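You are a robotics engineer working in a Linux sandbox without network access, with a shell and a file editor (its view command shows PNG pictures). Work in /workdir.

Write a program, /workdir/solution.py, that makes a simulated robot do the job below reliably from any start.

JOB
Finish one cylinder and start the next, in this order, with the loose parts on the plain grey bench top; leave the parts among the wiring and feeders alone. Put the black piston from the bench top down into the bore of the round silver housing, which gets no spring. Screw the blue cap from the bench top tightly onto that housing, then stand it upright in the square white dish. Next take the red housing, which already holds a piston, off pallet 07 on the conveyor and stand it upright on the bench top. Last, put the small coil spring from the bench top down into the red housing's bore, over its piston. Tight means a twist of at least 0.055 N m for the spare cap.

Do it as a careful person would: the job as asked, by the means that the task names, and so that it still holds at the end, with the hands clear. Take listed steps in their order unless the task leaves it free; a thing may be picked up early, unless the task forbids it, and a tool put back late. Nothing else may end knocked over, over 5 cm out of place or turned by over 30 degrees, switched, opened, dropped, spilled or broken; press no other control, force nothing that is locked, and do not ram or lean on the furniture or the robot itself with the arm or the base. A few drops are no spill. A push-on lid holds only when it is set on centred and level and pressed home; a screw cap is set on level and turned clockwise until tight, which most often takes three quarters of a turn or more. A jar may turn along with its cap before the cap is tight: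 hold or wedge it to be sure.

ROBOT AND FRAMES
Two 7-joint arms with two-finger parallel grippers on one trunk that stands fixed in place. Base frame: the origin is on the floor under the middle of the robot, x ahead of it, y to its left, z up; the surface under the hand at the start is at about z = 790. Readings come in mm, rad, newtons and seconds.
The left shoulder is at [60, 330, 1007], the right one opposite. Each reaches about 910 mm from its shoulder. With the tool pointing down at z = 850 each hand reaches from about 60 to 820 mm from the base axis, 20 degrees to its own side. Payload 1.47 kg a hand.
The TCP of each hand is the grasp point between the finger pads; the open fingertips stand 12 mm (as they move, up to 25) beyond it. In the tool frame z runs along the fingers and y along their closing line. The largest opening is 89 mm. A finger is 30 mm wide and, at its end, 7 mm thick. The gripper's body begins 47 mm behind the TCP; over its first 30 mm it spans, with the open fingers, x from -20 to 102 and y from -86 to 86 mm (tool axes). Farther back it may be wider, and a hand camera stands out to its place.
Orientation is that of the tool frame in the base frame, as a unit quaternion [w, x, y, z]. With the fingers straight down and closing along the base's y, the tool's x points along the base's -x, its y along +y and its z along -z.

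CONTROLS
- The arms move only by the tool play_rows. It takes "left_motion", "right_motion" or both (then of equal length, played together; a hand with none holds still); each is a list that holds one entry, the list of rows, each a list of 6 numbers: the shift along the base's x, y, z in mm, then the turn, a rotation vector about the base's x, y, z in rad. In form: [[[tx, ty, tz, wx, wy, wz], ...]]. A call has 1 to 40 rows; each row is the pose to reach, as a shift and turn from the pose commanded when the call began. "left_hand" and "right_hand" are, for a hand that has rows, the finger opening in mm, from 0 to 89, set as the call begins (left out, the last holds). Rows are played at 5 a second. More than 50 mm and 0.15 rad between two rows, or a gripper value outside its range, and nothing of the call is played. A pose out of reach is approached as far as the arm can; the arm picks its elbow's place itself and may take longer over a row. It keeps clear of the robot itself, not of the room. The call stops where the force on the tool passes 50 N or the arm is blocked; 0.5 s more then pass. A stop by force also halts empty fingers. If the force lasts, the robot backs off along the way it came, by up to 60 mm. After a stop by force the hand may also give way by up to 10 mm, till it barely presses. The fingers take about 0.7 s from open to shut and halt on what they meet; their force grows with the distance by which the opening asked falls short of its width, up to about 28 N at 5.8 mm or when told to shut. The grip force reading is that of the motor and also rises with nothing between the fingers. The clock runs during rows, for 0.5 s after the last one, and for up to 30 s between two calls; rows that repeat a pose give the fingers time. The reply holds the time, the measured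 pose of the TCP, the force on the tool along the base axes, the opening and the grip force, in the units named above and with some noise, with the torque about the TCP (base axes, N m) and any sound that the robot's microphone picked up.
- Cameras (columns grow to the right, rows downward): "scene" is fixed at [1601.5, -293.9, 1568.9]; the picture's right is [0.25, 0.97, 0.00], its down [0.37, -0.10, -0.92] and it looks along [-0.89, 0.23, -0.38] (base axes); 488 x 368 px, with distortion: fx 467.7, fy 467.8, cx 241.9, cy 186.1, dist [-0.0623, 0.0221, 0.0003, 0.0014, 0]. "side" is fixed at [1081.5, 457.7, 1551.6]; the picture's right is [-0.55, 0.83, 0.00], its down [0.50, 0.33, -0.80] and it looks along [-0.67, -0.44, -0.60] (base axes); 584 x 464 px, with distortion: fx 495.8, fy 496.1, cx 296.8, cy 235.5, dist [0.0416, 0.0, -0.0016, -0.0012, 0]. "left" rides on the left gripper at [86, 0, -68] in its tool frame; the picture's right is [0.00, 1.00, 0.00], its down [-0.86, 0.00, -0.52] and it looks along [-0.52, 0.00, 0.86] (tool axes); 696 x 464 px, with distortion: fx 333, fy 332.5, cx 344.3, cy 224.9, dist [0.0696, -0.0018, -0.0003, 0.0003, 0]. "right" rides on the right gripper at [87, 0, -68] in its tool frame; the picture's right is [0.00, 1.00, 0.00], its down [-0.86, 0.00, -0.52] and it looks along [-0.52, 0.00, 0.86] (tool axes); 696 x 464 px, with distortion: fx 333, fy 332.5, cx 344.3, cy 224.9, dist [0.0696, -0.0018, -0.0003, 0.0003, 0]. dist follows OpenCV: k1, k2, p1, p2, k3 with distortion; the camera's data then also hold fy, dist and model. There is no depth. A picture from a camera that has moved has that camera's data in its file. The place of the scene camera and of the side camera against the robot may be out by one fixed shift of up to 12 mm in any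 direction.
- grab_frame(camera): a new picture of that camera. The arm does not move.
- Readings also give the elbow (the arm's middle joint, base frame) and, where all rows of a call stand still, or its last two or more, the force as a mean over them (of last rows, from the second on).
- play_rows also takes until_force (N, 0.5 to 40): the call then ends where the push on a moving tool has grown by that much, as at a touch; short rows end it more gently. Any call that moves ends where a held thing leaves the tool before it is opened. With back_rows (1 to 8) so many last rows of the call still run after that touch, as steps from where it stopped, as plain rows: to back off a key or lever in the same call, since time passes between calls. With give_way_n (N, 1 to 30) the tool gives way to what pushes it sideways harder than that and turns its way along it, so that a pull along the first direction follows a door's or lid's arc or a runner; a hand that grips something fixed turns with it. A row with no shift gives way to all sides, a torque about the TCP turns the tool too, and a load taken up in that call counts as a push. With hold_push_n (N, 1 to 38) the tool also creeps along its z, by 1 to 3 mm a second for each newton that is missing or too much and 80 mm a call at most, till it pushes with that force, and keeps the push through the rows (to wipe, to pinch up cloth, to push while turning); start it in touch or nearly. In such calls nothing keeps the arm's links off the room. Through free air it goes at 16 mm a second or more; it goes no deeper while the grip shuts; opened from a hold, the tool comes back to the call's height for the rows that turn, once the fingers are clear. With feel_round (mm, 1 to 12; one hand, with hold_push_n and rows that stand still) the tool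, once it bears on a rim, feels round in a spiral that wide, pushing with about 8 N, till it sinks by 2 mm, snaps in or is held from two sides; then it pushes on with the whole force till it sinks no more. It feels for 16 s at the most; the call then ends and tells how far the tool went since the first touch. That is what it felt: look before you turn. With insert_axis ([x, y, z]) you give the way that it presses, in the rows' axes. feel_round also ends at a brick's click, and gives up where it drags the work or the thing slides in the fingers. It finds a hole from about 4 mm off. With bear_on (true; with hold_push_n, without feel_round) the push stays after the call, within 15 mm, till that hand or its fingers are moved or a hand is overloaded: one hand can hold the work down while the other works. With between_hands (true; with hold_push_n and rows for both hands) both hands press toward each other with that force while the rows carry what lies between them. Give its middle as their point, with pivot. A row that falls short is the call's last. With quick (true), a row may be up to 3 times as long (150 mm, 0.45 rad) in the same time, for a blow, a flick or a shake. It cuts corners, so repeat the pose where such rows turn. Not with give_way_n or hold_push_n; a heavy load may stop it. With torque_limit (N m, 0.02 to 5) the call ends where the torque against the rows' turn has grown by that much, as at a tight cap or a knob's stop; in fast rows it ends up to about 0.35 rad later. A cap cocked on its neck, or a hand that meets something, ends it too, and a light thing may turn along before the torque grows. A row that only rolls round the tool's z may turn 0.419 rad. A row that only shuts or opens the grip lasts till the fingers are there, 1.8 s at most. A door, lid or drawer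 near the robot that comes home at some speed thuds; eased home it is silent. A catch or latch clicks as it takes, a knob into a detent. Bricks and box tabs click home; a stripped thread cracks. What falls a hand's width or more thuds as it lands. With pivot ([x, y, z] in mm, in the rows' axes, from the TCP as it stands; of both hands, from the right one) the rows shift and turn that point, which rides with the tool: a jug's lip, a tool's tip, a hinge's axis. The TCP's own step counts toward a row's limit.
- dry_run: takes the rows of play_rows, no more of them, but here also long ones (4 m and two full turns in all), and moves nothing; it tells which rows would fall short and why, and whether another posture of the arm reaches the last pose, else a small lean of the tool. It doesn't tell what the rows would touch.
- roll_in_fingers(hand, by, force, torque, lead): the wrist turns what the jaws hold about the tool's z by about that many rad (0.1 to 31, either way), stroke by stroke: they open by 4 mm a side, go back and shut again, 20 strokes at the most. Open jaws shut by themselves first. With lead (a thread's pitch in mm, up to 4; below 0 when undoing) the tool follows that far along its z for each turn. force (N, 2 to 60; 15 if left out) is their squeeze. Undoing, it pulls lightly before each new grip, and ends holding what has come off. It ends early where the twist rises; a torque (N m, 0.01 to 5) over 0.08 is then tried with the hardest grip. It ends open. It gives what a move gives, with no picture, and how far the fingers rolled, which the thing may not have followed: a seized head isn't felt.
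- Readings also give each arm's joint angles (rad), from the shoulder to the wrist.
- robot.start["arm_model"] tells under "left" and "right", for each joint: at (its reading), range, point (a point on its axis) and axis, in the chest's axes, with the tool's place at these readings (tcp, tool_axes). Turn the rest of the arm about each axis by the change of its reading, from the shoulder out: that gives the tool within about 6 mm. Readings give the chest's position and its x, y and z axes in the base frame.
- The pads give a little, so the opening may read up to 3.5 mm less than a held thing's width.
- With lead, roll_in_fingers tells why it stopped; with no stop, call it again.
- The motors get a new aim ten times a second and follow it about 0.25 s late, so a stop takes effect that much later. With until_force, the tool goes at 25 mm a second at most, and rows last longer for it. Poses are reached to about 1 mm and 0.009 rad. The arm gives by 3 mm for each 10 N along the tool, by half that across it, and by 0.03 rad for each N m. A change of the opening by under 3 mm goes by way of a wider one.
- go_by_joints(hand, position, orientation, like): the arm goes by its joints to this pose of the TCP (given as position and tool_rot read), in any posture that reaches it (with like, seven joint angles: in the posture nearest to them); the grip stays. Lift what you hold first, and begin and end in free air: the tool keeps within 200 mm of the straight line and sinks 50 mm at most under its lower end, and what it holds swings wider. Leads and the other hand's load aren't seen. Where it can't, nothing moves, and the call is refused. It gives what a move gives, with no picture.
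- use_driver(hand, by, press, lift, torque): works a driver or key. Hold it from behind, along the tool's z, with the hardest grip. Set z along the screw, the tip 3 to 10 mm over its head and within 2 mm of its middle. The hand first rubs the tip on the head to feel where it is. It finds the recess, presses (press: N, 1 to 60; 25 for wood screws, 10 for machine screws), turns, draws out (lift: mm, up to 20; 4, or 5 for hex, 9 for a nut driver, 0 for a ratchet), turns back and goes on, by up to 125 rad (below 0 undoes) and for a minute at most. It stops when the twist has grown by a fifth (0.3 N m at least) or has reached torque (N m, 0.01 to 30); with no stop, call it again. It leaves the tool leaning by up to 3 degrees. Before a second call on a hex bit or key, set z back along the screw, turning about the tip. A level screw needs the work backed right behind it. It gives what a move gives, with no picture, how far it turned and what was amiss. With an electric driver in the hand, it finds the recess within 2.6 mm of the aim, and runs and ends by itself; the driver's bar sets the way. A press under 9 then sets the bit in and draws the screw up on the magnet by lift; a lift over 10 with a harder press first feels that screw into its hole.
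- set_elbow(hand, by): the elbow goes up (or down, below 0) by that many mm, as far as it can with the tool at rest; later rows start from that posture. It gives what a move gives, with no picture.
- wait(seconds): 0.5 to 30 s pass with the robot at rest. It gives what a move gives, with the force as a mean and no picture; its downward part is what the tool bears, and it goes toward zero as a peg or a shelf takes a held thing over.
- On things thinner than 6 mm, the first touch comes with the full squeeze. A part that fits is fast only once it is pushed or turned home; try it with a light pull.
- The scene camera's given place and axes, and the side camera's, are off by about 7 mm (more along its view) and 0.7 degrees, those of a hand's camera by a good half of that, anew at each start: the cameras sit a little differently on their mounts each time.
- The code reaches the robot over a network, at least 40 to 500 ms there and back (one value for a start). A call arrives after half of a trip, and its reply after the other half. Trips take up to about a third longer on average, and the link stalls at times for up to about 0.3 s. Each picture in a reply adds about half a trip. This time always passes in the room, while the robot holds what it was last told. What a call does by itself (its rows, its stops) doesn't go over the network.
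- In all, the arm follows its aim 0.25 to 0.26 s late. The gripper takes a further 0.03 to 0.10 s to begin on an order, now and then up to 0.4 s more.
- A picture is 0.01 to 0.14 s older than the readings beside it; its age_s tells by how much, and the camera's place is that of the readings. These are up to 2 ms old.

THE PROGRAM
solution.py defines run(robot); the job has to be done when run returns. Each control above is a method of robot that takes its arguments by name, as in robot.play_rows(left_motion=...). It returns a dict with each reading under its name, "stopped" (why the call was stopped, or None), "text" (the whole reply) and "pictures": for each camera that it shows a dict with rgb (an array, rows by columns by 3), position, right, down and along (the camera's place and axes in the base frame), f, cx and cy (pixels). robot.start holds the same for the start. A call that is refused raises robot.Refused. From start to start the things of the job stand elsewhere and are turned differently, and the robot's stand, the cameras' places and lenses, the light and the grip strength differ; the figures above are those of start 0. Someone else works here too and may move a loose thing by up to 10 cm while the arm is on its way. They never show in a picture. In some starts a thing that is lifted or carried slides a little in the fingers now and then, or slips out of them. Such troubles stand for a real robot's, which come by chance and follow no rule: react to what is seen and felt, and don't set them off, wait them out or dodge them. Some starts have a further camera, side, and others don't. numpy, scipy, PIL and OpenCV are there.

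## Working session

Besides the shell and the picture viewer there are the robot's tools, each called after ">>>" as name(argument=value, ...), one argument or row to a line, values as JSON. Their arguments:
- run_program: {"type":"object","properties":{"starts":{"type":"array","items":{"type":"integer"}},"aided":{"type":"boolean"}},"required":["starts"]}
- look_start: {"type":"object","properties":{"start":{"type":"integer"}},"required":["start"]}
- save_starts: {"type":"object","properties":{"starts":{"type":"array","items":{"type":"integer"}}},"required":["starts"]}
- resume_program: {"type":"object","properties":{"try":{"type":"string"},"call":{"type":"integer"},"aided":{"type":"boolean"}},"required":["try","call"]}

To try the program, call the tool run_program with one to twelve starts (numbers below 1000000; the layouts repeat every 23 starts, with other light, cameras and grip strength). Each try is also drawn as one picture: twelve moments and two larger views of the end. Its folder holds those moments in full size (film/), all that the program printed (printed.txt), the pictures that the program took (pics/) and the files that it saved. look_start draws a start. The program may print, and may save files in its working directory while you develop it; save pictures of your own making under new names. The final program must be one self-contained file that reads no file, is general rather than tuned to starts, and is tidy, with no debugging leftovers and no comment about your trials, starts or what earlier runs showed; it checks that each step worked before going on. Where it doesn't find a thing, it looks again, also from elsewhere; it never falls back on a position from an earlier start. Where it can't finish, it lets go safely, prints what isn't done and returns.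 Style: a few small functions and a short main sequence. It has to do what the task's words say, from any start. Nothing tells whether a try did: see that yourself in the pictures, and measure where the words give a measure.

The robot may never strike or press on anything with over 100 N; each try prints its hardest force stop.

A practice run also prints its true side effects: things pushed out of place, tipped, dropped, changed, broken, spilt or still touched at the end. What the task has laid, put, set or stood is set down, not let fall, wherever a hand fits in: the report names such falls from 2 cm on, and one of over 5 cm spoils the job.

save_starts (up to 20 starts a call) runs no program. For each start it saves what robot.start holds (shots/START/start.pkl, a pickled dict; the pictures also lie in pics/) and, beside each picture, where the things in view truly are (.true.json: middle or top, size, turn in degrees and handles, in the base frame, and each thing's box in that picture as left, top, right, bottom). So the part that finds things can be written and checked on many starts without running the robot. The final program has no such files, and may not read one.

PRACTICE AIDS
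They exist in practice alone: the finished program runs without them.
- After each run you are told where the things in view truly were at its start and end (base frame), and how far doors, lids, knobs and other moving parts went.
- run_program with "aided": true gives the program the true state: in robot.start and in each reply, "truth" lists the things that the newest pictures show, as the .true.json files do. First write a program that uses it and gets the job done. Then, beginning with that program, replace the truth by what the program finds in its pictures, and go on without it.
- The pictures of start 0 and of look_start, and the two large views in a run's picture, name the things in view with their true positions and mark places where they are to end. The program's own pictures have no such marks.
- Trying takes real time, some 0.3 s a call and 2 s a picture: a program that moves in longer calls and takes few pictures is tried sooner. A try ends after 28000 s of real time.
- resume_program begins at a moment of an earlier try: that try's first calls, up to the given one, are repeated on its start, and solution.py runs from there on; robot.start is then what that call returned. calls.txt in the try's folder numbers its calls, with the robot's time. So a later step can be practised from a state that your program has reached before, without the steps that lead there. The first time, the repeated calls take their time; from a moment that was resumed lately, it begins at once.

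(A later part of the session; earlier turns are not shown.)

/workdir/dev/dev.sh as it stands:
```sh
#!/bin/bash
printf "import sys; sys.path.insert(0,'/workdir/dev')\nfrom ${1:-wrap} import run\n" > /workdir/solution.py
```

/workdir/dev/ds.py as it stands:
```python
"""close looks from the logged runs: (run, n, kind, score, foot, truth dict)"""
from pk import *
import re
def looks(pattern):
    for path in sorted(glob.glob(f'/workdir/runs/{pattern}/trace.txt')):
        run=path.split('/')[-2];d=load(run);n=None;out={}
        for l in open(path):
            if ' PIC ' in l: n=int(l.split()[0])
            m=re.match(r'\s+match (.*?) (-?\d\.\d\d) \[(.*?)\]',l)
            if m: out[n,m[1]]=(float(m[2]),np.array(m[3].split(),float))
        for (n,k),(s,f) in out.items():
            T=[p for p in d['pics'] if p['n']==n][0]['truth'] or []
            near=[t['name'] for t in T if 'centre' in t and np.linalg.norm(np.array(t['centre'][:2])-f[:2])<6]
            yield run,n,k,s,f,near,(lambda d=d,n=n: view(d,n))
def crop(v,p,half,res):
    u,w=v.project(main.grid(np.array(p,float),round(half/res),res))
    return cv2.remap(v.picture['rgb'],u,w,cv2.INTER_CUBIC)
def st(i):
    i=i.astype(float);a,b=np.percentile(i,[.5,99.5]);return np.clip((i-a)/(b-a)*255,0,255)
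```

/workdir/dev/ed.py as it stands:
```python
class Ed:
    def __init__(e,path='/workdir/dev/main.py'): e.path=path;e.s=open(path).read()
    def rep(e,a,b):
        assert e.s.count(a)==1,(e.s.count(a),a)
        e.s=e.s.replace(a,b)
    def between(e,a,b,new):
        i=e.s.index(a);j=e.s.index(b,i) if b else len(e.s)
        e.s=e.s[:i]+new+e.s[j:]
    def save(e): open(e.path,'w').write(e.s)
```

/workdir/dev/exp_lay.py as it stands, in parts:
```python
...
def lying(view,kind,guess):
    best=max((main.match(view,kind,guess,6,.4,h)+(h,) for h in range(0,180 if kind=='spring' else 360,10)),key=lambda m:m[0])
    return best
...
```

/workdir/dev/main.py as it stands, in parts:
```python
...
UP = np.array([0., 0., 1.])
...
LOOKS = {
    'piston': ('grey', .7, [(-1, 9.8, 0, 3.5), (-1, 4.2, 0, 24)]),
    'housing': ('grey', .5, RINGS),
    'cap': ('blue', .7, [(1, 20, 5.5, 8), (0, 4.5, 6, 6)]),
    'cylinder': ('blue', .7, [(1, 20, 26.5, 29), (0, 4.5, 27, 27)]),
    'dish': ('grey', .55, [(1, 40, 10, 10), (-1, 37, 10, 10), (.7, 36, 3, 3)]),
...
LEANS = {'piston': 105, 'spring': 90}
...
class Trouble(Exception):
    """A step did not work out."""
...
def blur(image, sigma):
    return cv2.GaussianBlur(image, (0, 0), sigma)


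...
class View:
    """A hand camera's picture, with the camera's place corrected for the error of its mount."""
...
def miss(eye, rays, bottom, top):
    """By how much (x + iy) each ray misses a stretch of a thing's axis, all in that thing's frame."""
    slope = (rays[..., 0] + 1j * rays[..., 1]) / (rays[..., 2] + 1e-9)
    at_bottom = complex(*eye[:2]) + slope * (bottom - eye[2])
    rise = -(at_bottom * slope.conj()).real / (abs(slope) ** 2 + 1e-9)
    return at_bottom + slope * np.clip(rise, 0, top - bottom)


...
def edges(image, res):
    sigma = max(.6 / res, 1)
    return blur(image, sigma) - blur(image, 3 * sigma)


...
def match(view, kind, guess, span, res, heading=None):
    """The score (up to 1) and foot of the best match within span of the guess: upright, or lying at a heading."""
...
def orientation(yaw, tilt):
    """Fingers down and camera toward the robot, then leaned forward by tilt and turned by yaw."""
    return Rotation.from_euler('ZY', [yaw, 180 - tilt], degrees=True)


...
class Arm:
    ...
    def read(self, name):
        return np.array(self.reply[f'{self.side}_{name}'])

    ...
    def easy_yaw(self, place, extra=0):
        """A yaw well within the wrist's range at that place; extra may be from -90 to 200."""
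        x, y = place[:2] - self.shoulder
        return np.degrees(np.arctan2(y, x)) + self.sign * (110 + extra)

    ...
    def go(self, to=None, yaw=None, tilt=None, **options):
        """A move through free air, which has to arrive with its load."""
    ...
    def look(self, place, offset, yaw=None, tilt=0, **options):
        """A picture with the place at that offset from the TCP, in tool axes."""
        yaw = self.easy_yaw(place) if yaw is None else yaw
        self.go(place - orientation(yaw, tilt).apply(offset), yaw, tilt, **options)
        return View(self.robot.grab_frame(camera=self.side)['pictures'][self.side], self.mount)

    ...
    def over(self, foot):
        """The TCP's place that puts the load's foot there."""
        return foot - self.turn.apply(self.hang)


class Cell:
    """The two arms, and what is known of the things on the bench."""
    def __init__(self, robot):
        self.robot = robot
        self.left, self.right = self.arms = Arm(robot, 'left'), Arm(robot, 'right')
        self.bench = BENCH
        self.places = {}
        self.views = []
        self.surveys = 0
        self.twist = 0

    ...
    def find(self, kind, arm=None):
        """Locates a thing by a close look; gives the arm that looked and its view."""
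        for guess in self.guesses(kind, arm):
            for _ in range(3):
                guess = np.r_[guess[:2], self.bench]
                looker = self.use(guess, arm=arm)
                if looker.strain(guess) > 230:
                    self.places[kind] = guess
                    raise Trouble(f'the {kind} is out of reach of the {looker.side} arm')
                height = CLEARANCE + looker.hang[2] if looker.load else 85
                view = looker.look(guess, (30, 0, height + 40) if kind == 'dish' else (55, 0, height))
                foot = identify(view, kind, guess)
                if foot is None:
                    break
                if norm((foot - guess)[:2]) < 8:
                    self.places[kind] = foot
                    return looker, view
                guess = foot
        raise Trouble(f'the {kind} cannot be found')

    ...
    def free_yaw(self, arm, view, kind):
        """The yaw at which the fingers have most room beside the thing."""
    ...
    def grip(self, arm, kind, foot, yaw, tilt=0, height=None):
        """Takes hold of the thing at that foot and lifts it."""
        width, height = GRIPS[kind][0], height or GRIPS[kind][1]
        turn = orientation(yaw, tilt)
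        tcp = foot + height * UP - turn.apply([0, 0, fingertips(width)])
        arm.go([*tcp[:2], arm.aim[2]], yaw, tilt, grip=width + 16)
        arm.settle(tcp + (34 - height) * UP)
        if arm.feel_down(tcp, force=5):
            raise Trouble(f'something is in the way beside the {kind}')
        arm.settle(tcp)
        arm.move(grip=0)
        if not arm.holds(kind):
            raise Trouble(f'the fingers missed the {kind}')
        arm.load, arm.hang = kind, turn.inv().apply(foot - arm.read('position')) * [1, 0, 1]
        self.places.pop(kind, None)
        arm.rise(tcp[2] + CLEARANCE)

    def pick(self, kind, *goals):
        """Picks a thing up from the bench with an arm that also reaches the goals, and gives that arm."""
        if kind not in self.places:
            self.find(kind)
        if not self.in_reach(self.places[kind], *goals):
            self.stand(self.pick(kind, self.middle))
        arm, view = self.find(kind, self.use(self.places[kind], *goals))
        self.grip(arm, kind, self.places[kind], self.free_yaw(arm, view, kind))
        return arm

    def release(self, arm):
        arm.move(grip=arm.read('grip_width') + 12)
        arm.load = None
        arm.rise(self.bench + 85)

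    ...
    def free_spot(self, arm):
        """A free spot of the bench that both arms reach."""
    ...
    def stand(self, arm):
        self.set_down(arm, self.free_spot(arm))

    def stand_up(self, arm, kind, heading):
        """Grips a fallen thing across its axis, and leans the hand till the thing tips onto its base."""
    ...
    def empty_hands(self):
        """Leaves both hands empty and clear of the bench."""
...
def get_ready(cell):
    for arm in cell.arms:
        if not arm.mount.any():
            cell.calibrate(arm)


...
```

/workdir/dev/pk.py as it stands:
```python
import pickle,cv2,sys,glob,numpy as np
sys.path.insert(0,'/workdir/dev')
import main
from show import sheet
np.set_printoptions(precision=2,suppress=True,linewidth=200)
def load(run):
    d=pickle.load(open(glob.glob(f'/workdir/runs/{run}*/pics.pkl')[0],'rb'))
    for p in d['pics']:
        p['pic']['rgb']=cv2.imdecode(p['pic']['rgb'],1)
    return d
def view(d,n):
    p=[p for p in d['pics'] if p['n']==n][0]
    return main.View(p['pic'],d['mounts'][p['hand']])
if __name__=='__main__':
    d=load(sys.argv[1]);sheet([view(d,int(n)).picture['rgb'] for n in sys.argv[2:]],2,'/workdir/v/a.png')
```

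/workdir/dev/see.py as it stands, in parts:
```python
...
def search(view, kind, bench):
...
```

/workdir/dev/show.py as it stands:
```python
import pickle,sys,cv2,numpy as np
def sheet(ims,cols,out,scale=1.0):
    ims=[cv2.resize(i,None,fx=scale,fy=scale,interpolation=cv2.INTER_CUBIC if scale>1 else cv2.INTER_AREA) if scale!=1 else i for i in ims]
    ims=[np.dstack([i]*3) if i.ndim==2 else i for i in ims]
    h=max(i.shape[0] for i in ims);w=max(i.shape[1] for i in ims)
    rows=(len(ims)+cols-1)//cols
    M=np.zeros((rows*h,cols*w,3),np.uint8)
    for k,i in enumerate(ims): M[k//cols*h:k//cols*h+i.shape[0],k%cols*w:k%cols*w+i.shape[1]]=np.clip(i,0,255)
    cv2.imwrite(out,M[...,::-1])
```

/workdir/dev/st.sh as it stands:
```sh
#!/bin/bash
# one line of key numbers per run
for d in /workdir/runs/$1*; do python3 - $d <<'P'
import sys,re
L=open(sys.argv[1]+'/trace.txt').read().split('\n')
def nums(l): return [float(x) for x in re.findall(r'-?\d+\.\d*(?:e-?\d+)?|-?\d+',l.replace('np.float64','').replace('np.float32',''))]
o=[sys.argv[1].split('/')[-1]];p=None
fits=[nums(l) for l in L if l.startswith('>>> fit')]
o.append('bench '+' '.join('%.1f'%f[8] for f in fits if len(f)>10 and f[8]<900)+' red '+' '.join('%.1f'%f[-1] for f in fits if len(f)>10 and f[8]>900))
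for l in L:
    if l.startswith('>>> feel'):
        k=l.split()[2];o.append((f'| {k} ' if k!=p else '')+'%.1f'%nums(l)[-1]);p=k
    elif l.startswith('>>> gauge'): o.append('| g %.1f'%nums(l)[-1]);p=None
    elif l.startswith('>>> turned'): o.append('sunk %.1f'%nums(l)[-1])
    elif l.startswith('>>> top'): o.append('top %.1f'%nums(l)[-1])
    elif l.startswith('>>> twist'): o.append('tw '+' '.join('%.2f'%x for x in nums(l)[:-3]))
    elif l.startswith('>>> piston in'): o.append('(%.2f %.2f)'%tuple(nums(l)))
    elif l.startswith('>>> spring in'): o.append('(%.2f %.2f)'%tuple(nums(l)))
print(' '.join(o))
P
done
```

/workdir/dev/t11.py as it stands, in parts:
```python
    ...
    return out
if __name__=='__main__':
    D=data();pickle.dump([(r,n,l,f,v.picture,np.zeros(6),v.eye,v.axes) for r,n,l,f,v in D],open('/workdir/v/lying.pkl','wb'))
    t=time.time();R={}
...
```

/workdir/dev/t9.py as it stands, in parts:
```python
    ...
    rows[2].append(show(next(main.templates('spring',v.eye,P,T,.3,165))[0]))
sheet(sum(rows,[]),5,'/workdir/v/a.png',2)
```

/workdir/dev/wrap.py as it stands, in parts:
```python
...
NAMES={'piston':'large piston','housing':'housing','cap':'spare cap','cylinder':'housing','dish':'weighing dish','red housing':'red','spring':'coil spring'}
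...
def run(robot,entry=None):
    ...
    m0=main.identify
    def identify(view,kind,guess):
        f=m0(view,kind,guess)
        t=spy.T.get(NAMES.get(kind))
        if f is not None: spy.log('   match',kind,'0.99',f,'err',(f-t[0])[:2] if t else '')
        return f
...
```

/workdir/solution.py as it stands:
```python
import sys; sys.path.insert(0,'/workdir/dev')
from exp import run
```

```bash
cd /workdir/dev; cat > t12.py <<'E'
from ds import *
D=pickle.load(open('/workdir/v/lying.pkl','rb'))
def V(p,eye,axes):
    v=main.View(p,np.zeros(6));v.eye,v.axes=eye,axes;return v
if __name__=='__main__':
  ims=[]
  for run,n,lab,f,p,_,eye,axes in D:
    v=V(p,eye,axes)
    s,ff,h=max((main.match(v,'spring',f,20,.4,h)+(h,) for h in range(0,180,15)),key=lambda m:m[0])
    if s>.44 and lab!='lying' or lab=='lying' and (s<.6 or '029' in run):
        i=np.ascontiguousarray(np.uint8(st(crop(v,ff+7*main.UP,24,.25))));cv2.putText(i,f'{run[:3]} {n} {lab} {s:.2f} {h}',(2,14),0,.45,(255,255,0),1);ims.append(i)
  sheet(ims,7,'/workdir/v/a.png')
E
python t12.py
```

```text
(no output)
```

View /workdir/v/a.png

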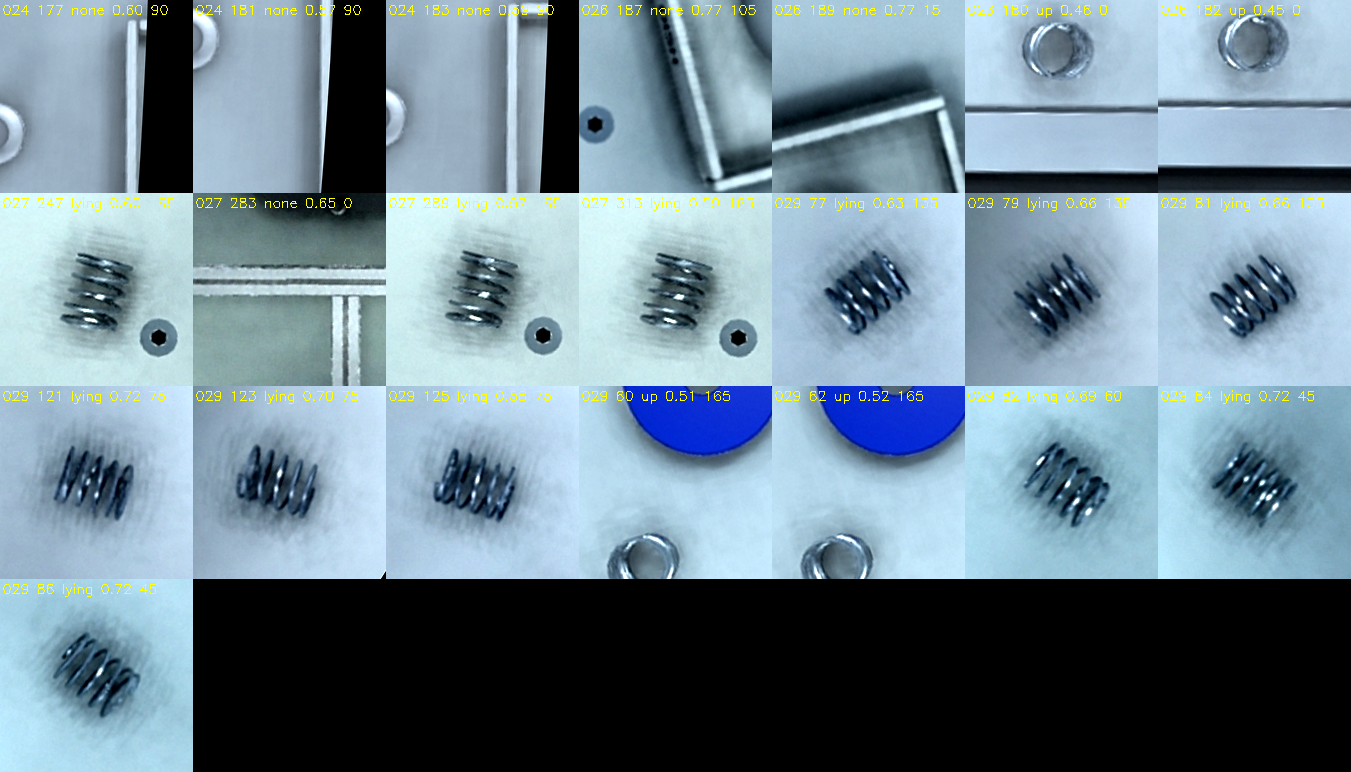

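```bash
cd /workdir/dev; cat > t13.py <<'E'
from t12 import *
from main import miss,blur
import itertools,multiprocessing as mp
def trial(a):
    floor,k,R=a
    def grain(image,res):
        x, y = np.gradient(blur(image, max(.2 / res, .5)), res)
        weight = x * x + y * y + floor ** 2
        return blur(np.dstack([(x * x - y * y) / weight, 2 * x * y / weight]), .8 / res)
    def coil(eye,rays,res,heading):
        inside=abs(miss(eye, rays, 3, 14)) < 6.5
        inside=abs(miss(eye, rays, 0, 17)) < 6.5
        window = abs(miss(eye, rays, -4, 21)) < R
        lines = np.exp(2j * np.radians(heading)) * (inside - k)
        yield blur(np.float32(np.dstack([lines.real, lines.imag])), .8 / res), [window]
    main.grain=grain;main.coil_templates=coil
    Rr={};E=[]
    for run,n,lab,f,p,_,eye,axes in DD:
        v=V(p,eye,axes)
        s,ff,h=max((main.match(v,'spring',f,20,.4,h)+(h,) for h in range(0,180,15)),key=lambda m:m[0])
        Rr.setdefault(lab,[]).append(s)
        if lab=='lying': E.append(np.linalg.norm(ff-f))
    return a,'lying %.2f-%.2f none %.2f up %.2f err %.1f %.1f'%(min(Rr['lying']),max(Rr['lying']),max(Rr['none']),max(Rr['up']),np.mean(E),max(E))
cv2.setNumThreads(1)
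DD=[d for i,d in enumerate(D) if d[2]=='lying' or i%3==0 or (d[0][:3],d[1]) in [('024',177),('024',183),('026',187),('026',189),('027',283),('026',180),('029',60)]]
with mp.Pool(4) as P:
    for r in P.imap(trial,list(itertools.product((.06,.15,.3),(0,.2,.35),(11,14)))): print(*r)
E
nproc; time python t13.py
```

```text
2
(0.06, 0, 11) lying 0.56-0.71 none 0.74 up 0.49 err 2.9 10.6
(0.06, 0, 14) lying 0.54-0.70 none 0.65 up 0.43 err 2.8 10.8
(0.06, 0.2, 11) lying 0.54-0.66 none 0.62 up 0.42 err 5.0 10.7
(0.06, 0.2, 14) lying 0.52-0.63 none 0.52 up 0.38 err 4.5 11.0
(0.06, 0.35, 11) lying 0.46-0.55 none 0.58 up 0.43 err 5.6 10.8
(0.06, 0.35, 14) lying 0.41-0.50 none 0.53 up 0.42 err 5.6 11.1
(0.15, 0, 11) lying 0.59-0.74 none 0.60 up 0.40 err 1.1 2.3
(0.15, 0, 14) lying 0.56-0.71 none 0.54 up 0.36 err 1.1 2.4
(0.15, 0.2, 11) lying 0.54-0.70 none 0.55 up 0.37 err 1.0 2.1
(0.15, 0.2, 14) lying 0.51-0.66 none 0.48 up 0.34 err 1.1 2.3
(0.15, 0.35, 11) lying 0.45-0.59 none 0.54 up 0.35 err 1.0 2.1
(0.15, 0.35, 14) lying 0.40-0.53 none 0.50 up 0.37 err 1.0 2.2
(0.3, 0, 11) lying 0.48-0.63 none 0.51 up 0.36 err 1.1 2.3
(0.3, 0, 14) lying 0.44-0.59 none 0.45 up 0.32 err 1.2 2.4
(0.3, 0.2, 11) lying 0.45-0.60 none 0.50 up 0.33 err 1.1 2.2
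(0.3, 0.2, 14) lying 0.41-0.55 none 0.45 up 0.30 err 1.1 2.3
(0.3, 0.35, 11) lying 0.38-0.51 none 0.50 up 0.31 err 1.1 2.2
(0.3, 0.35, 14) lying 0.32-0.45 none 0.48 up 0.32 err 1.1 2.2
real	3m13.265s
user	6m10.167s
sys	0m9.404s
```

```bash
cd /workdir/dev; python - <<'E'
s=open('t13.py').read()
a=s.index("        inside=abs(miss(eye, rays, 3");b=s.index("    main.grain=grain")
s=s[:a]+'''        _, across, along = np.moveaxis(eye - eye[0] * rays / rays[..., :1], -1, 0)
        lines = np.exp(2j * np.radians(heading)) * ((abs(across) < 6.5) & (abs(along - 8.5) < 8.5))
        yield blur(np.float32(np.dstack([lines.real, lines.imag])), .8 / res), [(abs(across) < R) & (abs(along-z) < k) for z in (1.5,8.5,15.5)]
'''+s[b:]
s=s.replace("(.06,.15,.3),(0,.2,.35),(11,14)","(.1,.15,.2),(3.5,5),(11,)").replace('Pool(4)','Pool(2)')
open('t13.py','w').write(s)
E
time python t13.py
```

```text
(0.1, 3.5, 11) lying 0.53-0.73 none 0.71 up 0.41 err 1.6 4.1
(0.1, 5, 11) lying 0.55-0.73 none 0.69 up 0.33 err 1.1 2.4
(0.15, 3.5, 11) lying 0.55-0.73 none 0.62 up 0.38 err 1.8 4.1
(0.15, 5, 11) lying 0.54-0.73 none 0.61 up 0.31 err 1.2 2.5
(0.2, 3.5, 11) lying 0.54-0.71 none 0.54 up 0.35 err 1.6 4.0
(0.2, 5, 11) lying 0.51-0.71 none 0.53 up 0.29 err 1.1 2.1
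real	2m34.389s
user	4m58.498s
sys	0m4.386s
```

```bash
cd /workdir/dev; cat > e1.py <<'E'
from ed import Ed
e=Ed()
e.rep('''def grain(image, res):
    """The direction of fine lines, be they bright or dark, as a doubled angle."""
    x, y = np.gradient(blur(image, max(.2 / res, .5)), res)
    weight = x * x + y * y + (.06 * min(1, .5 / res)) ** 2
''','''def grain(image, res, faint):
    """The direction of fine lines, be they bright or dark, as a doubled angle."""
    x, y = np.gradient(blur(image, max(.2 / res, .5)), res)
    weight = x * x + y * y + (faint * min(1, .5 / res)) ** 2
''')
e.rep('''        window = abs(miss(eye, rays, -4, 21)) < 10
''','''        window = abs(miss(eye, rays, -4, 21)) < 11
''')
e.rep('''    image, noise = (grain(image, res), .1) if kind == 'spring' else (edges(image, res), .01)
''','''    faint = .06 if heading is None else .15     # a lying spring casts a striped shadow
    image, noise = (grain(image, res, faint), .1) if kind == 'spring' else (edges(image, res), .01)
''')
e.rep('''def clutter(view''','''def identify_fallen(view, kind, guess):
    """The foot and heading of the thing on its side in a close view; no foot if it is not there."""
    score, foot, heading = max(((*match(view, kind, guess, 20, .4, h), h) for h in range(0, 360, 10)), key=lambda m: m[0])
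    across = 18 * direction(heading + 90)
    beside = max(match(view, kind, foot + shift, 1, .4, heading)[0] for shift in (across, -across))   # a long edge
    print('fallen', kind, round(score, 2), round(beside, 2), foot, heading)
    return foot if score > .8 * LOOKS[kind][1] > 2 * beside else None, heading


def clutter(view''')
e.rep('''def grid(centre''','''def direction(heading):
    return np.array([np.cos(np.radians(heading)), np.sin(np.radians(heading)), 0])


def grid(centre''')
e.rep('''        along = orientation(heading, 0).apply([-1, 0, 0])
''','')
e.rep("+ 8 * along, yaw, 8","+ 8 * direction(heading), yaw, 8")
e.rep('''arm.easy_yaw(self.middle, 65 if arm.tilt else 0), arm.tilt)''','''arm.easy_yaw(self.middle, 20), arm.tilt)''')
e.rep('''        arm.go(yaw=arm.easy_yaw(spot, 65), tilt=-58)
''','''        arm.go(tilt=-58)
''')
e.save()
E
python e1.py; cat > t13.py <<'E'
from t12 import *
R={}
def pr(_,k,s,b,f,h): R.setdefault(lab,[]).append((s,b))
main.print=pr
for run,n,lab,f,p,_,eye,axes in D:
    ff,h=main.identify_fallen(V(p,eye,axes),'spring',f)
    if (ff is None)==(lab=='lying'): print(run,n,lab,R[lab][-1])
for k,v in R.items(): print(k,[x for x in sorted(v) if x[0]>.4])
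E
time python t13.py
```

```text
none [(0.43, 0.41), (0.46, 0.42), (0.49, 0.44), (0.57, 0.54), (0.59, 0.57), (0.6, 0.57)]
up []
lying [(0.6, 0.0), (0.6, 0.0), (0.62, 0.0), (0.63, 0.0), (0.63, 0.0), (0.63, 0.0), (0.63, 0.0), (0.64, 0.0), (0.64, 0.0), (0.64, 0.0), (0.65, 0.0), (0.65, 0.0), (0.66, 0.0), (0.67, 0.0), (0.69, 0.0), (0.69, 0.0), (0.71, 0.0), (0.72, 0.0), (0.72, 0.02), (0.74, 0.01), (0.75, 0.0)]
real	1m54.781s
user	1m53.931s
sys	0m0.917s
```

```bash
cd /workdir/dev; cat > e1.py <<'E'
from ed import Ed
e=Ed()
e.between('def identify(view','def clutter(view','''def match_fallen(view, kind, guess):
    """The score, foot and heading of the thing on its side. A long edge, which also matches beside it, scores low."""
    score, foot, heading = max(((*match(view, kind, guess, 20, .4, h), h) for h in range(0, 360, 10)), key=lambda m: m[0])
    beside = max(match(view, kind, foot + 18 * direction(heading + side), 1, .4, heading)[0] for side in (-90, 90))
    print('fallen', kind, round(score, 2), round(beside, 2), foot, heading)
    return score - beside + .1 * (kind == 'spring'), foot, heading


def identify(view, kind, guess, handled):
    """The foot and heading of the thing in a close view; no heading if it stands, no foot if it is not there.

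    A thing that was handled may have fallen over or landed on another.
    """
    found = [match_fallen(view, kind, guess)] if handled and kind in LEANS else []
    for lift in range(0, 26 if handled and kind != 'spring' else 1, 5):
        score, foot = match(view, kind, guess + lift * UP, 20, .8)
        if kind != 'dish':
            score, foot = match(view, kind, foot, 2, .3)
        found.append((score - .07 * (lift > 0), foot, None))
    score, foot, heading = max(found, key=lambda f: f[0])
    print('identify', kind, round(score, 2), foot - guess * UP, heading)
    is_piston = kind == 'spring' and heading is None and match(view, 'rod', foot - 3 * UP, 3, .25)[0] > .52
    return foot if score > LOOKS[kind][1] and not is_piston else None, heading


''')
e.rep('''        self.places = {}
''','''        self.places = {}
        self.headings = {}      # of the things that were handled; None while they stand
''')
e.rep('''                foot = identify(view, kind, guess)
''','''                foot, heading = identify(view, kind, guess, kind in self.handled)
''')
e.rep('''        self.headings = {}      # of the things that were handled; None while they stand
''','''        self.headings = {}
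        self.handled = {'cylinder'}
''')
e.rep('''                    self.places[kind] = foot
''','''                    self.places[kind], self.headings[kind] = foot, heading
''')
e.rep('''        turn = orientation(yaw, tilt)
        tcp = foot + height''','''        self.handled.add(kind)
        turn = orientation(yaw, tilt)
        tcp = foot + height''')
e.rep('''        self.grip(arm, kind, self.places[kind], self.free_yaw(arm, view, kind))
''','''        if self.headings[kind] is not None:
            self.stand_up(arm, kind, self.headings[kind])
            raise Trouble(f'the {kind} had fallen over')
        self.grip(arm, kind, self.places[kind], self.free_yaw(arm, view, kind))
''')
e.save()
e=Ed('/workdir/dev/wrap.py')
e.rep('''    def identify(view,kind,guess):
        f=m0(view,kind,guess)''','''    def identify(view,kind,guess,handled):
        f,h=m0(view,kind,guess,handled)''')
e.rep("        return f\n","        return f,h\n")
e.save()
E
python e1.py
cat > exp.py <<'E'
import pickle,glob,numpy as np,main,wrap
from main import UP,norm,orientation
def lay(c,kind,extra):
    a,v=c.find(kind)
    c.grip(a,kind,c.places[kind],c.free_yaw(a,v,kind),22 if kind=='piston' else 0)
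    spot=c.free_spot(a)
    a.go(yaw=a.easy_yaw(spot,extra),tilt=-66)
    a.go(a.over(spot+50*UP));a.go(a.over(spot+(16 if kind=='spring' else 24)*UP),step=8)
    c.release(a);c.places[kind]=spot
    a.look(spot,(0,0,190),grip=89)
    main.print(f'laid {kind} {spot} -> {c.robot.T[wrap.NAMES[kind]]}')
def entry(robot):
    c=main.Cell(robot);main.get_ready(c)
    for kind,extra in (('piston',5),('piston',35),('spring',20)):
        try:
            lay(c,kind,extra)
            c.stand(c.pick(kind,c.middle))
        except main.Trouble as t:
            main.print(f'{t}');c.empty_hands()
        c.find(kind)
        main.print(f'stood {kind} {c.robot.T[wrap.NAMES[kind]]}')
def run(robot): wrap.run(robot,entry)
E
./dev.sh exp
```

```text
(no output)
```

>>> run_program(
  starts=[3,4],
  aided=true,
)

```text
start 3: the program crashed; ended at 218 s after 150 calls; force stops 0; side effects: none; picture: runs/031_start3/film.png
truly, at the start (base frame, mm): large piston middle [429.0, 152.0, 802.0], turned 16.0 degrees; housing silver top [611.0, -22.0, 793.0], turned 31.0 degrees; large-bore housing middle [611.0, -22.0, 802.0], turned -47.0 degrees; weighing dish top [465.0, -343.0, 793.0], turned -77.0 degrees; large-bore housing middle [792.0, 363.0, 973.0], turned -100.0 degrees; assembly bench top top [480.0, -400.0, 790.0], turned -90.0 degrees; coil spring middle [337.0, -57.0, 798.0], turned -123.0 degrees; housing red top [792.0, 363.0, 964.0], turned -90.0 degrees; small piston middle [510.0, -241.0, 802.0], turned -90.0 degrees; spare cap middle [450.0, -20.0, 794.0], turned -90.0 degrees; weighing dish middle [465.0, -343.0, 795.0], turned -77.0 degrees
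truly, at the end (base frame, mm): large piston middle [389.0, 80.0, 797.0], turned -41.0 degrees; housing silver top [611.0, -22.0, 793.0], turned 31.0 degrees; large-bore housing middle [611.0, -22.0, 802.0], turned -47.0 degrees; weighing dish top [465.0, -343.0, 793.0], turned -77.0 degrees; large-bore housing middle [792.0, 363.0, 973.0], turned -100.0 degrees; assembly bench top top [480.0, -400.0, 790.0], turned -90.0 degrees; coil spring middle [337.0, -57.0, 798.0], turned -123.0 degrees; housing red top [792.0, 363.0, 964.0], turned -90.0 degrees; spare cap middle [449.0, -20.0, 794.0], turned -90.0 degrees; small piston middle [792.0, 363.0, 976.0], turned -90.0 degrees; stray cap middle [826.0, -69.0, 794.0], turned -90.0 degrees; carrier pallet middle [848.0, 397.0, 944.0], turned -90.0 degrees; weighing dish middle [465.0, -343.0, 795.0], turned -77.0 degrees; small piston middle [510.0, -241.0, 802.0], turned -90.0 degrees
truly, parts that move: spring slide slides from 0 (shut) to 80 (open) mm: 0 at the start, 0 to 0 on the way, 0 at the end
laid piston [376.    56.   790.02] -> (array([389.,  80., 797.]), 105, -41.0)
the piston cannot be found
Traceback (most recent call last):
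  File "/workdir/dev/exp.py", line 22, in run
    def run(robot): wrap.run(robot,entry)
                    ~~~~~~~~^^^^^^^^^^^^^
  File "/workdir/dev/wrap.py", line 57, in run
    try: (entry or main.run)(spy)
         ~~~~~~~~~~~~~~~~~~~^^^^^
  File "/workdir/dev/exp.py", line 20, in entry
    c.find(kind)
    ~~~~~~^^^^^^
  File "/workdir/dev/main.py", line 506, in find
    raise Trouble(f'the {kind} cannot be found')
main.Trouble: the piston cannot be found

start 4: the program ran to its end; ended at 316 s after 193 calls; force stops 0; side effects: none; picture: runs/031_start4/film.png
truly, at the start (base frame, mm): large piston middle [238.0, 186.0, 802.0], turned 43.0 degrees; housing silver top [309.0, 120.0, 793.0], turned -72.0 degrees; large-bore housing middle [309.0, 120.0, 802.0], turned -150.0 degrees; weighing dish top [228.0, -92.0, 793.0], turned -31.0 degrees; large-bore housing middle [692.0, 413.0, 973.0], turned -100.0 degrees; assembly bench top top [380.0, -350.0, 790.0], turned -90.0 degrees; coil spring middle [396.0, 77.0, 798.0], turned -93.0 degrees; housing red top [692.0, 413.0, 964.0], turned -90.0 degrees; small piston middle [345.0, -70.0, 802.0], turned -90.0 degrees; spare cap middle [350.0, 30.0, 794.0], turned -90.0 degrees; weighing dish middle [228.0, -92.0, 795.0], turned -31.0 degrees
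truly, at the end (base frame, mm): large piston middle [443.0, -42.0, 802.0], turned 5.0 degrees; housing silver top [308.0, 120.0, 793.0], turned -72.0 degrees; large-bore housing middle [308.0, 120.0, 802.0], turned -150.0 degrees; weighing dish top [228.0, -92.0, 793.0], turned -31.0 degrees; large-bore housing middle [692.0, 413.0, 973.0], turned -100.0 degrees; assembly bench top top [380.0, -350.0, 790.0], turned -90.0 degrees; coil spring middle [396.0, 77.0, 798.0], turned -93.0 degrees; housing red top [692.0, 413.0, 964.0], turned -90.0 degrees; spare cap middle [350.0, 30.0, 794.0], turned -90.0 degrees; small piston middle [345.0, -70.0, 802.0], turned -90.0 degrees; weighing dish middle [228.0, -92.0, 795.0], turned -31.0 degrees; near limit switch middle [550.0, 448.0, 939.0], slid to -0.0 (shut 0.0, open 4.0); stray cap middle [726.0, -19.0, 794.0], turned -90.0 degrees; small piston middle [692.0, 413.0, 976.0], turned -90.0 degrees
truly, parts that move: near limit switch slides from 0 (shut) to 4 (open) mm: -0 at the start, -0 to -0 on the way, -0 at the end; gauge plunger slides from 0 (shut) to 55 (open) mm: -0 at the start, -0 to -0 on the way, -0 at the end; spring slide slides from 0 (shut) to 80 (open) mm: 0 at the start, 0 to 0 on the way, 0 at the end; clamp link slides from -5 (shut) to 5 (open) mm: 0 at the start, 0 to 0 on the way, 0 at the end; conveyor clamp knob turns from 0 (shut) to 180 (open) degrees: 0 at the start, 0 to 0 on the way, 0 at the end
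laid piston [444.   -29.   790.02] -> (array([443., -55., 797.]), 105, -5.0)
the piston had fallen over
stood piston (array([443., -44., 802.]), 0, -166.0)
laid piston [445.   -29.   790.02] -> (array([432., -53., 797.]), 105, 154.0)
the piston had fallen over
stood piston (array([443., -42., 802.]), 0, 5.0)
something is in the way beside the spring
stood spring (array([396.,  77., 798.]), 0, -93.0)
```

```bash
cd /workdir; grep -E "fallen|identify|laid|stood" runs/031_start4/trace.txt | cut -c1-120; tail -12 runs/031_start4/trace.txt | cut -c1-200; echo; sed -n '/laid/,$p' runs/031_start3/trace.txt | grep -E "fallen|identify|laid|PIC" | cut -c1-120 | head -40
```

```text
>>> identify piston 0.95 [238.1  185.87   0.  ] None
>>> laid piston [444.   -29.   790.02] -> (array([443., -55., 797.]), 105, -5.0)
>>> fallen piston 0.33 0.12 [437.38 -46.49 790.02] 200
>>> identify piston 0.47 [442.72 -51.1    0.  ] None
>>> fallen piston 0.87 0.04 [441.98 -57.13 790.02] 270
>>> identify piston 0.83 [441.98 -57.13   0.  ] 270
>>> the piston had fallen over
>>> fallen piston 0.38 0.04 [437.44 -45.83 790.02] 320
>>> identify piston 0.93 [442.9  -44.28   0.  ] None
>>> fallen piston 0.34 0.0 [444.55 -37.7  790.02] 130
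>>> identify piston 0.95 [443.22 -44.57   0.  ] None
>>> stood piston (array([443., -44., 802.]), 0, -166.0)
>>> fallen piston 0.33 0.03 [436.96 -44.1  790.02] 130
>>> identify piston 0.95 [443.12 -44.49   0.  ] None
>>> laid piston [445.   -29.   790.02] -> (array([432., -53., 797.]), 105, 154.0)
>>> fallen piston 0.35 0.09 [433.36 -42.47 790.02] 170
>>> identify piston 0.43 [435.71 -49.19   0.  ] None
>>> fallen piston 0.27 0.02 [404.03  78.86 790.02] 90
>>> identify piston 0.33 [400.16  74.4    0.  ] None
>>> fallen piston 0.32 0.0 [308.09 111.48 790.02] 60
>>> identify piston 0.55 [309.45 119.62  20.  ] None
>>> fallen piston 0.87 0.1 [432.57 -53.67 790.02] 240
>>> identify piston 0.77 [432.57 -53.67   0.  ] 240
>>> the piston had fallen over
>>> fallen piston 0.37 0.05 [448.07 -41.27 790.02] 60
>>> identify piston 0.94 [442.47 -42.33   0.  ] None
>>> fallen piston 0.32 0.08 [436.8  -43.65 790.02] 140
>>> identify piston 0.95 [442.66 -42.77   0.  ] None
>>> stood piston (array([443., -42., 802.]), 0, 5.0)
>>> identify spring 0.61 [345.96 -69.72   0.  ] None
>>> identify spring 0.62 [345.77 -69.78   0.  ] None
>>> identify spring 0.38 [218.39 -56.58   0.  ] None
>>> identify spring 0.68 [312.12 120.74   0.  ] None
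>>> fallen spring 0.56 0.0 [301.33 105.54 790.02] 50
>>> identify spring 0.67 [311.49 120.8    0.  ] None
>>> stood spring (array([396.,  77., 798.]), 0, -93.0)
187 308.5 r [311.7 121.3 848.2] F [ 0.1 -0.4 -0.1] Tz 0.0 g 30.4 q7 -0.145 [ 1.   0.3  0.1  2.  -0.   0.8]   
188 309.3 r [312.4 120.4 849.1] F [ 1.3 -0.2 -0.1] Tz -0.01 g 30.4 q7 -0.147 [ 1.   0.3  0.1  2.  -0.   0.8]   
189 312.0 r [313.  119.9 839.9] F [-0.2  0.   0.7] Tz -0.03 g 30.4 q7 -0.147 [ 1.   0.3  0.1  2.  -0.   0.8] {'until_force': 5} stopped in row 10 (right hand): the force on the tool changed by as much
>>> something is in the way beside the spring
190 312.8 r [313.  119.8 839.7] F [ 0.  -0.2 -0.1] Tz 0.02 g 42.6 q7 -0.147 [ 1.   0.3  0.1  2.  -0.   0.8] {'right_hand': 42.4}  
191 314.0 r [311.9 119.8 874.8] F [ 0.4 -0.3  0.3] Tz 0.02 g 42.6 q7 -0.15 [ 1.   0.3  0.1  2.  -0.   0.9]   
192 316.2 r [347.5  79.3 874.6] F [-0.2 -0.3  0.3] Tz 0.03 g 42.6 q7 -1.283 [ 0.8  0.2  0.2  2.1 -0.1  0.9]   
193 PIC 53 right 
>>> fallen spring 0.56 0.0 [301.33 105.54 790.02] 50
>>> identify spring 0.67 [311.49 120.8    0.  ] None
   match spring 0.99 [311.49 120.8  790.02] err [-84.51  43.8 ]
>>> stood spring (array([396.,  77., 798.]), 0, -93.0)

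>>> laid piston [376.    56.   790.02] -> (array([389.,  80., 797.]), 105, -41.0)
75 PIC 21 right 
>>> fallen piston 0.53 0.07 [379.    63.68 790.02] 240
>>> identify piston 0.46 [379.    63.68   0.  ] 240
77 PIC 22 right 
79 PIC 23 right 
81 PIC 24 right 
83 PIC 25 right 
85 PIC 26 right 
87 PIC 27 right 
90 PIC 28 left 
92 PIC 29 left 
94 PIC 30 left 
96 PIC 31 left 
98 PIC 32 left 
101 PIC 33 right 
103 PIC 34 right 
106 PIC 35 left 
108 PIC 36 left 
111 PIC 37 right 
>>> fallen piston 0.53 0.06 [379.27  63.92 790.02] 240
>>> identify piston 0.47 [379.27  63.92   0.  ] 240
113 PIC 38 right 
115 PIC 39 right 
117 PIC 40 right 
119 PIC 41 right 
122 PIC 42 left 
124 PIC 43 left 
126 PIC 44 left 
129 PIC 45 right 
>>> fallen piston 0.69 0.15 [389.72  79.97 790.02] 60
>>> identify piston 0.54 [389.72  79.97   0.  ] 60
131 PIC 46 right 
133 PIC 47 right 
135 PIC 48 right 
137 PIC 49 right 
139 PIC 50 right 
142 PIC 51 left 
144 PIC 52 left 
146 PIC 53 left 
```

```bash
cd /workdir/dev; python pk.py 031_start3 75 77 111 129; cat ../runs/02[4-9]*/trace.txt | grep -E "^>>> identify" | awk '{k=$3; s=$4; if(k=="red"){s=$5}; print k, s}' | sort | uniq -c | awk '{a[$2]=a[$2]" "$3"x"$1} END{for(k in a) print k, a[k]}'
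```

```text
dish  0.67x2 0.68x1 0.7x2 0.73x2 0.74x4 0.75x2 0.76x8 0.77x5 0.78x7 0.79x2 0.8x1 0.81x2
cap  0.97x1 0.98x13
red  0.67x1 0.69x2 0.7x2 0.71x1 0.72x1 0.73x2 0.75x2 0.8x1 0.81x7 0.82x9 0.83x4 0.84x5 0.85x9 0.86x5
piston  0.05x1 0.19x1 0.93x1 0.94x2 0.95x14 0.96x14
cylinder  0.01x1 0.86x1 0.87x3 0.88x1 0.9x2 0.91x4 0.92x1 0.96x1 0.97x12 0.98x31
spring  0.02x2 0.05x2 0.21x1 0.29x1 0.32x1 0.39x2 0.4x5 0.41x7 0.42x4 0.43x7 0.44x4 0.45x10 0.46x3 0.47x3 0.48x3 0.49x1 0.54x1 0.55x2 0.56x1 0.58x1 0.59x3 0.6x6 0.61x8 0.62x5 0.63x1 0.64x1 0.65x1 0.66x2 0.74x1 0.75x1 0.77x1 0.78x1 0.79x4 0.8x2 0.81x5 0.82x9 0.83x4 0.84x1 0.85x1 0.86x1 0.88x1
housing  0.07x1 0.73x2 0.74x4 0.75x8 0.76x19 0.77x15 0.78x2
```

View /workdir/v/a.png

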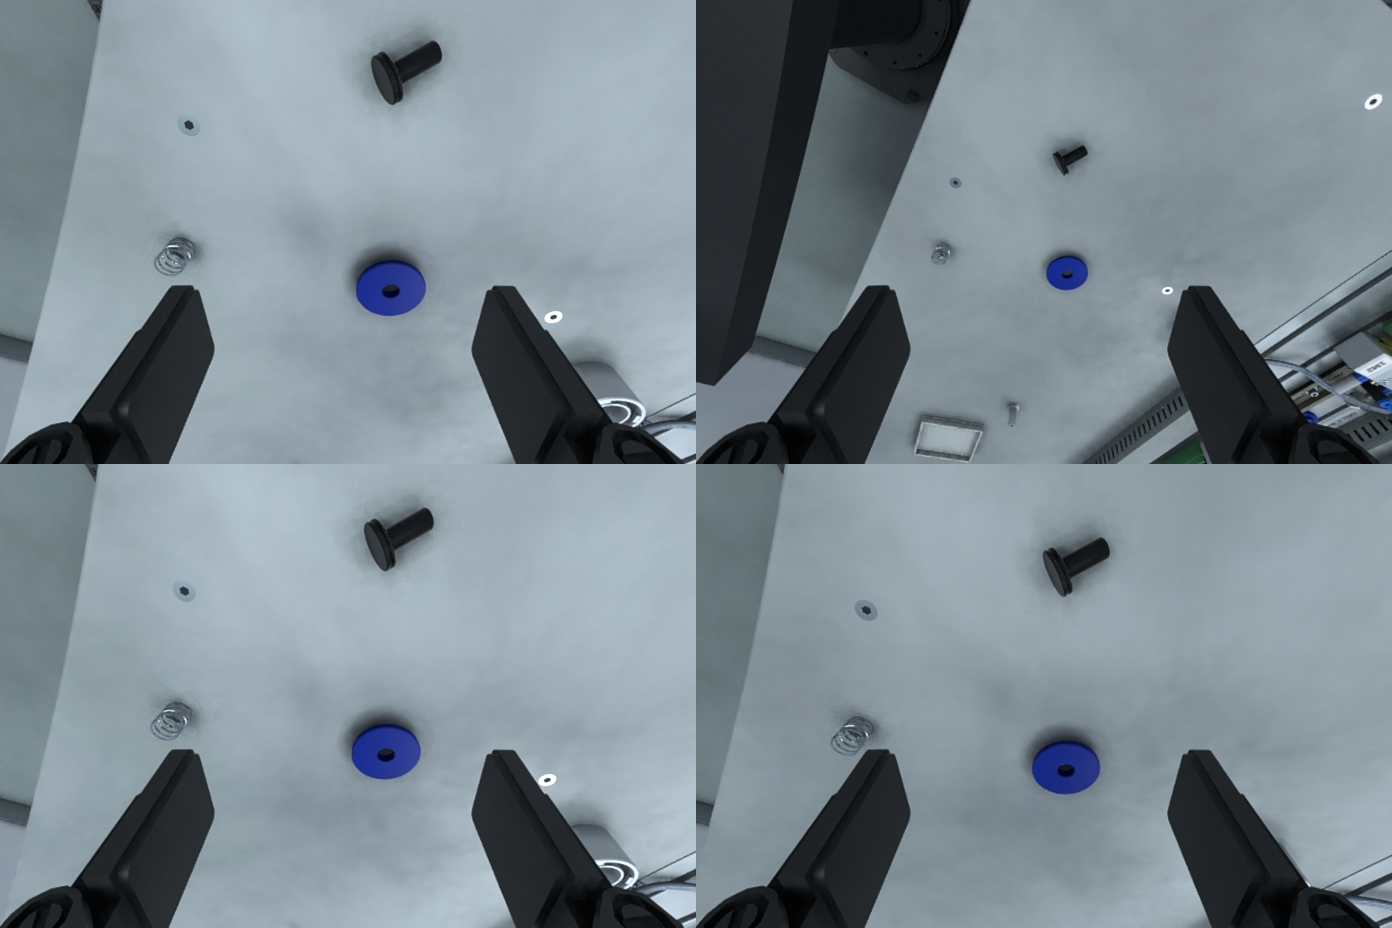

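```bash
cd /workdir/dev; ./st.sh 02[4-7] | cut -c1-60; python - <<'E'
from pk import *
import re
ims=[]
for run in ('026_start19','026_start21','024_start14'):
    L=open(glob.glob(f'/workdir/runs/{run}/trace.txt')[0]).read().split('\n')
    i=[k for k,l in enumerate(L) if l.startswith('>>> fit') and re.search(r' 9[56]\d\.',l)][0]
    ns=[int(l.split()[0]) for l in L[i-5:i] if ' PIC ' in l][-2:]
    d=load(run);ims+=[view(d,n).picture['rgb'] for n in ns]
sheet(ims,2,'/workdir/v/a.png',.9)
E
```

```text
024_start14 bench 788.8 790.1 788.9 790.0 red 1.1 1.1 (0.60 
024_start15 bench 788.3 789.8 788.7 789.9 red 1.0 1.0 (0.62 
024_start16 bench 788.1 790.1 788.0 790.1 red 1.2 1.2 0.7 1.
024_start6 bench 788.8 790.1 788.6 790.0 red 1.0 1.1 (0.44 0
026_start19 bench 789.0 789.9 789.1 790.2 red 1.0 1.0 (0.53 
026_start21 bench 788.8 789.9 788.8 789.9 red 1.0 1.1 (0.57 
026_start22 bench 788.4 790.1 789.1 790.1 red 1.0 1.1 (0.67 
026_start31 bench 788.8 789.9 788.8 790.0 red 1.0 1.1 (0.64 
026_start34 bench 788.8 790.1 789.1 790.1 red 1.1 1.1 (0.42 
026_start40 bench 789.1 789.9 789.0 790.1 red 1.1 1.1 (0.45 
026_start43 bench 789.0 789.9 788.3 790.0 red 1.0 1.0 (0.63 
027_start18 bench 788.7 790.0 789.3 790.1 red 1.0 1.2 (0.67 Traceback (most recent call last):
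  File "<stdin>", line 2, in <module>
FileNotFoundError: [Errno 2] No such file or directory: '/workdir/runs/025_start18/trace.txt'
```

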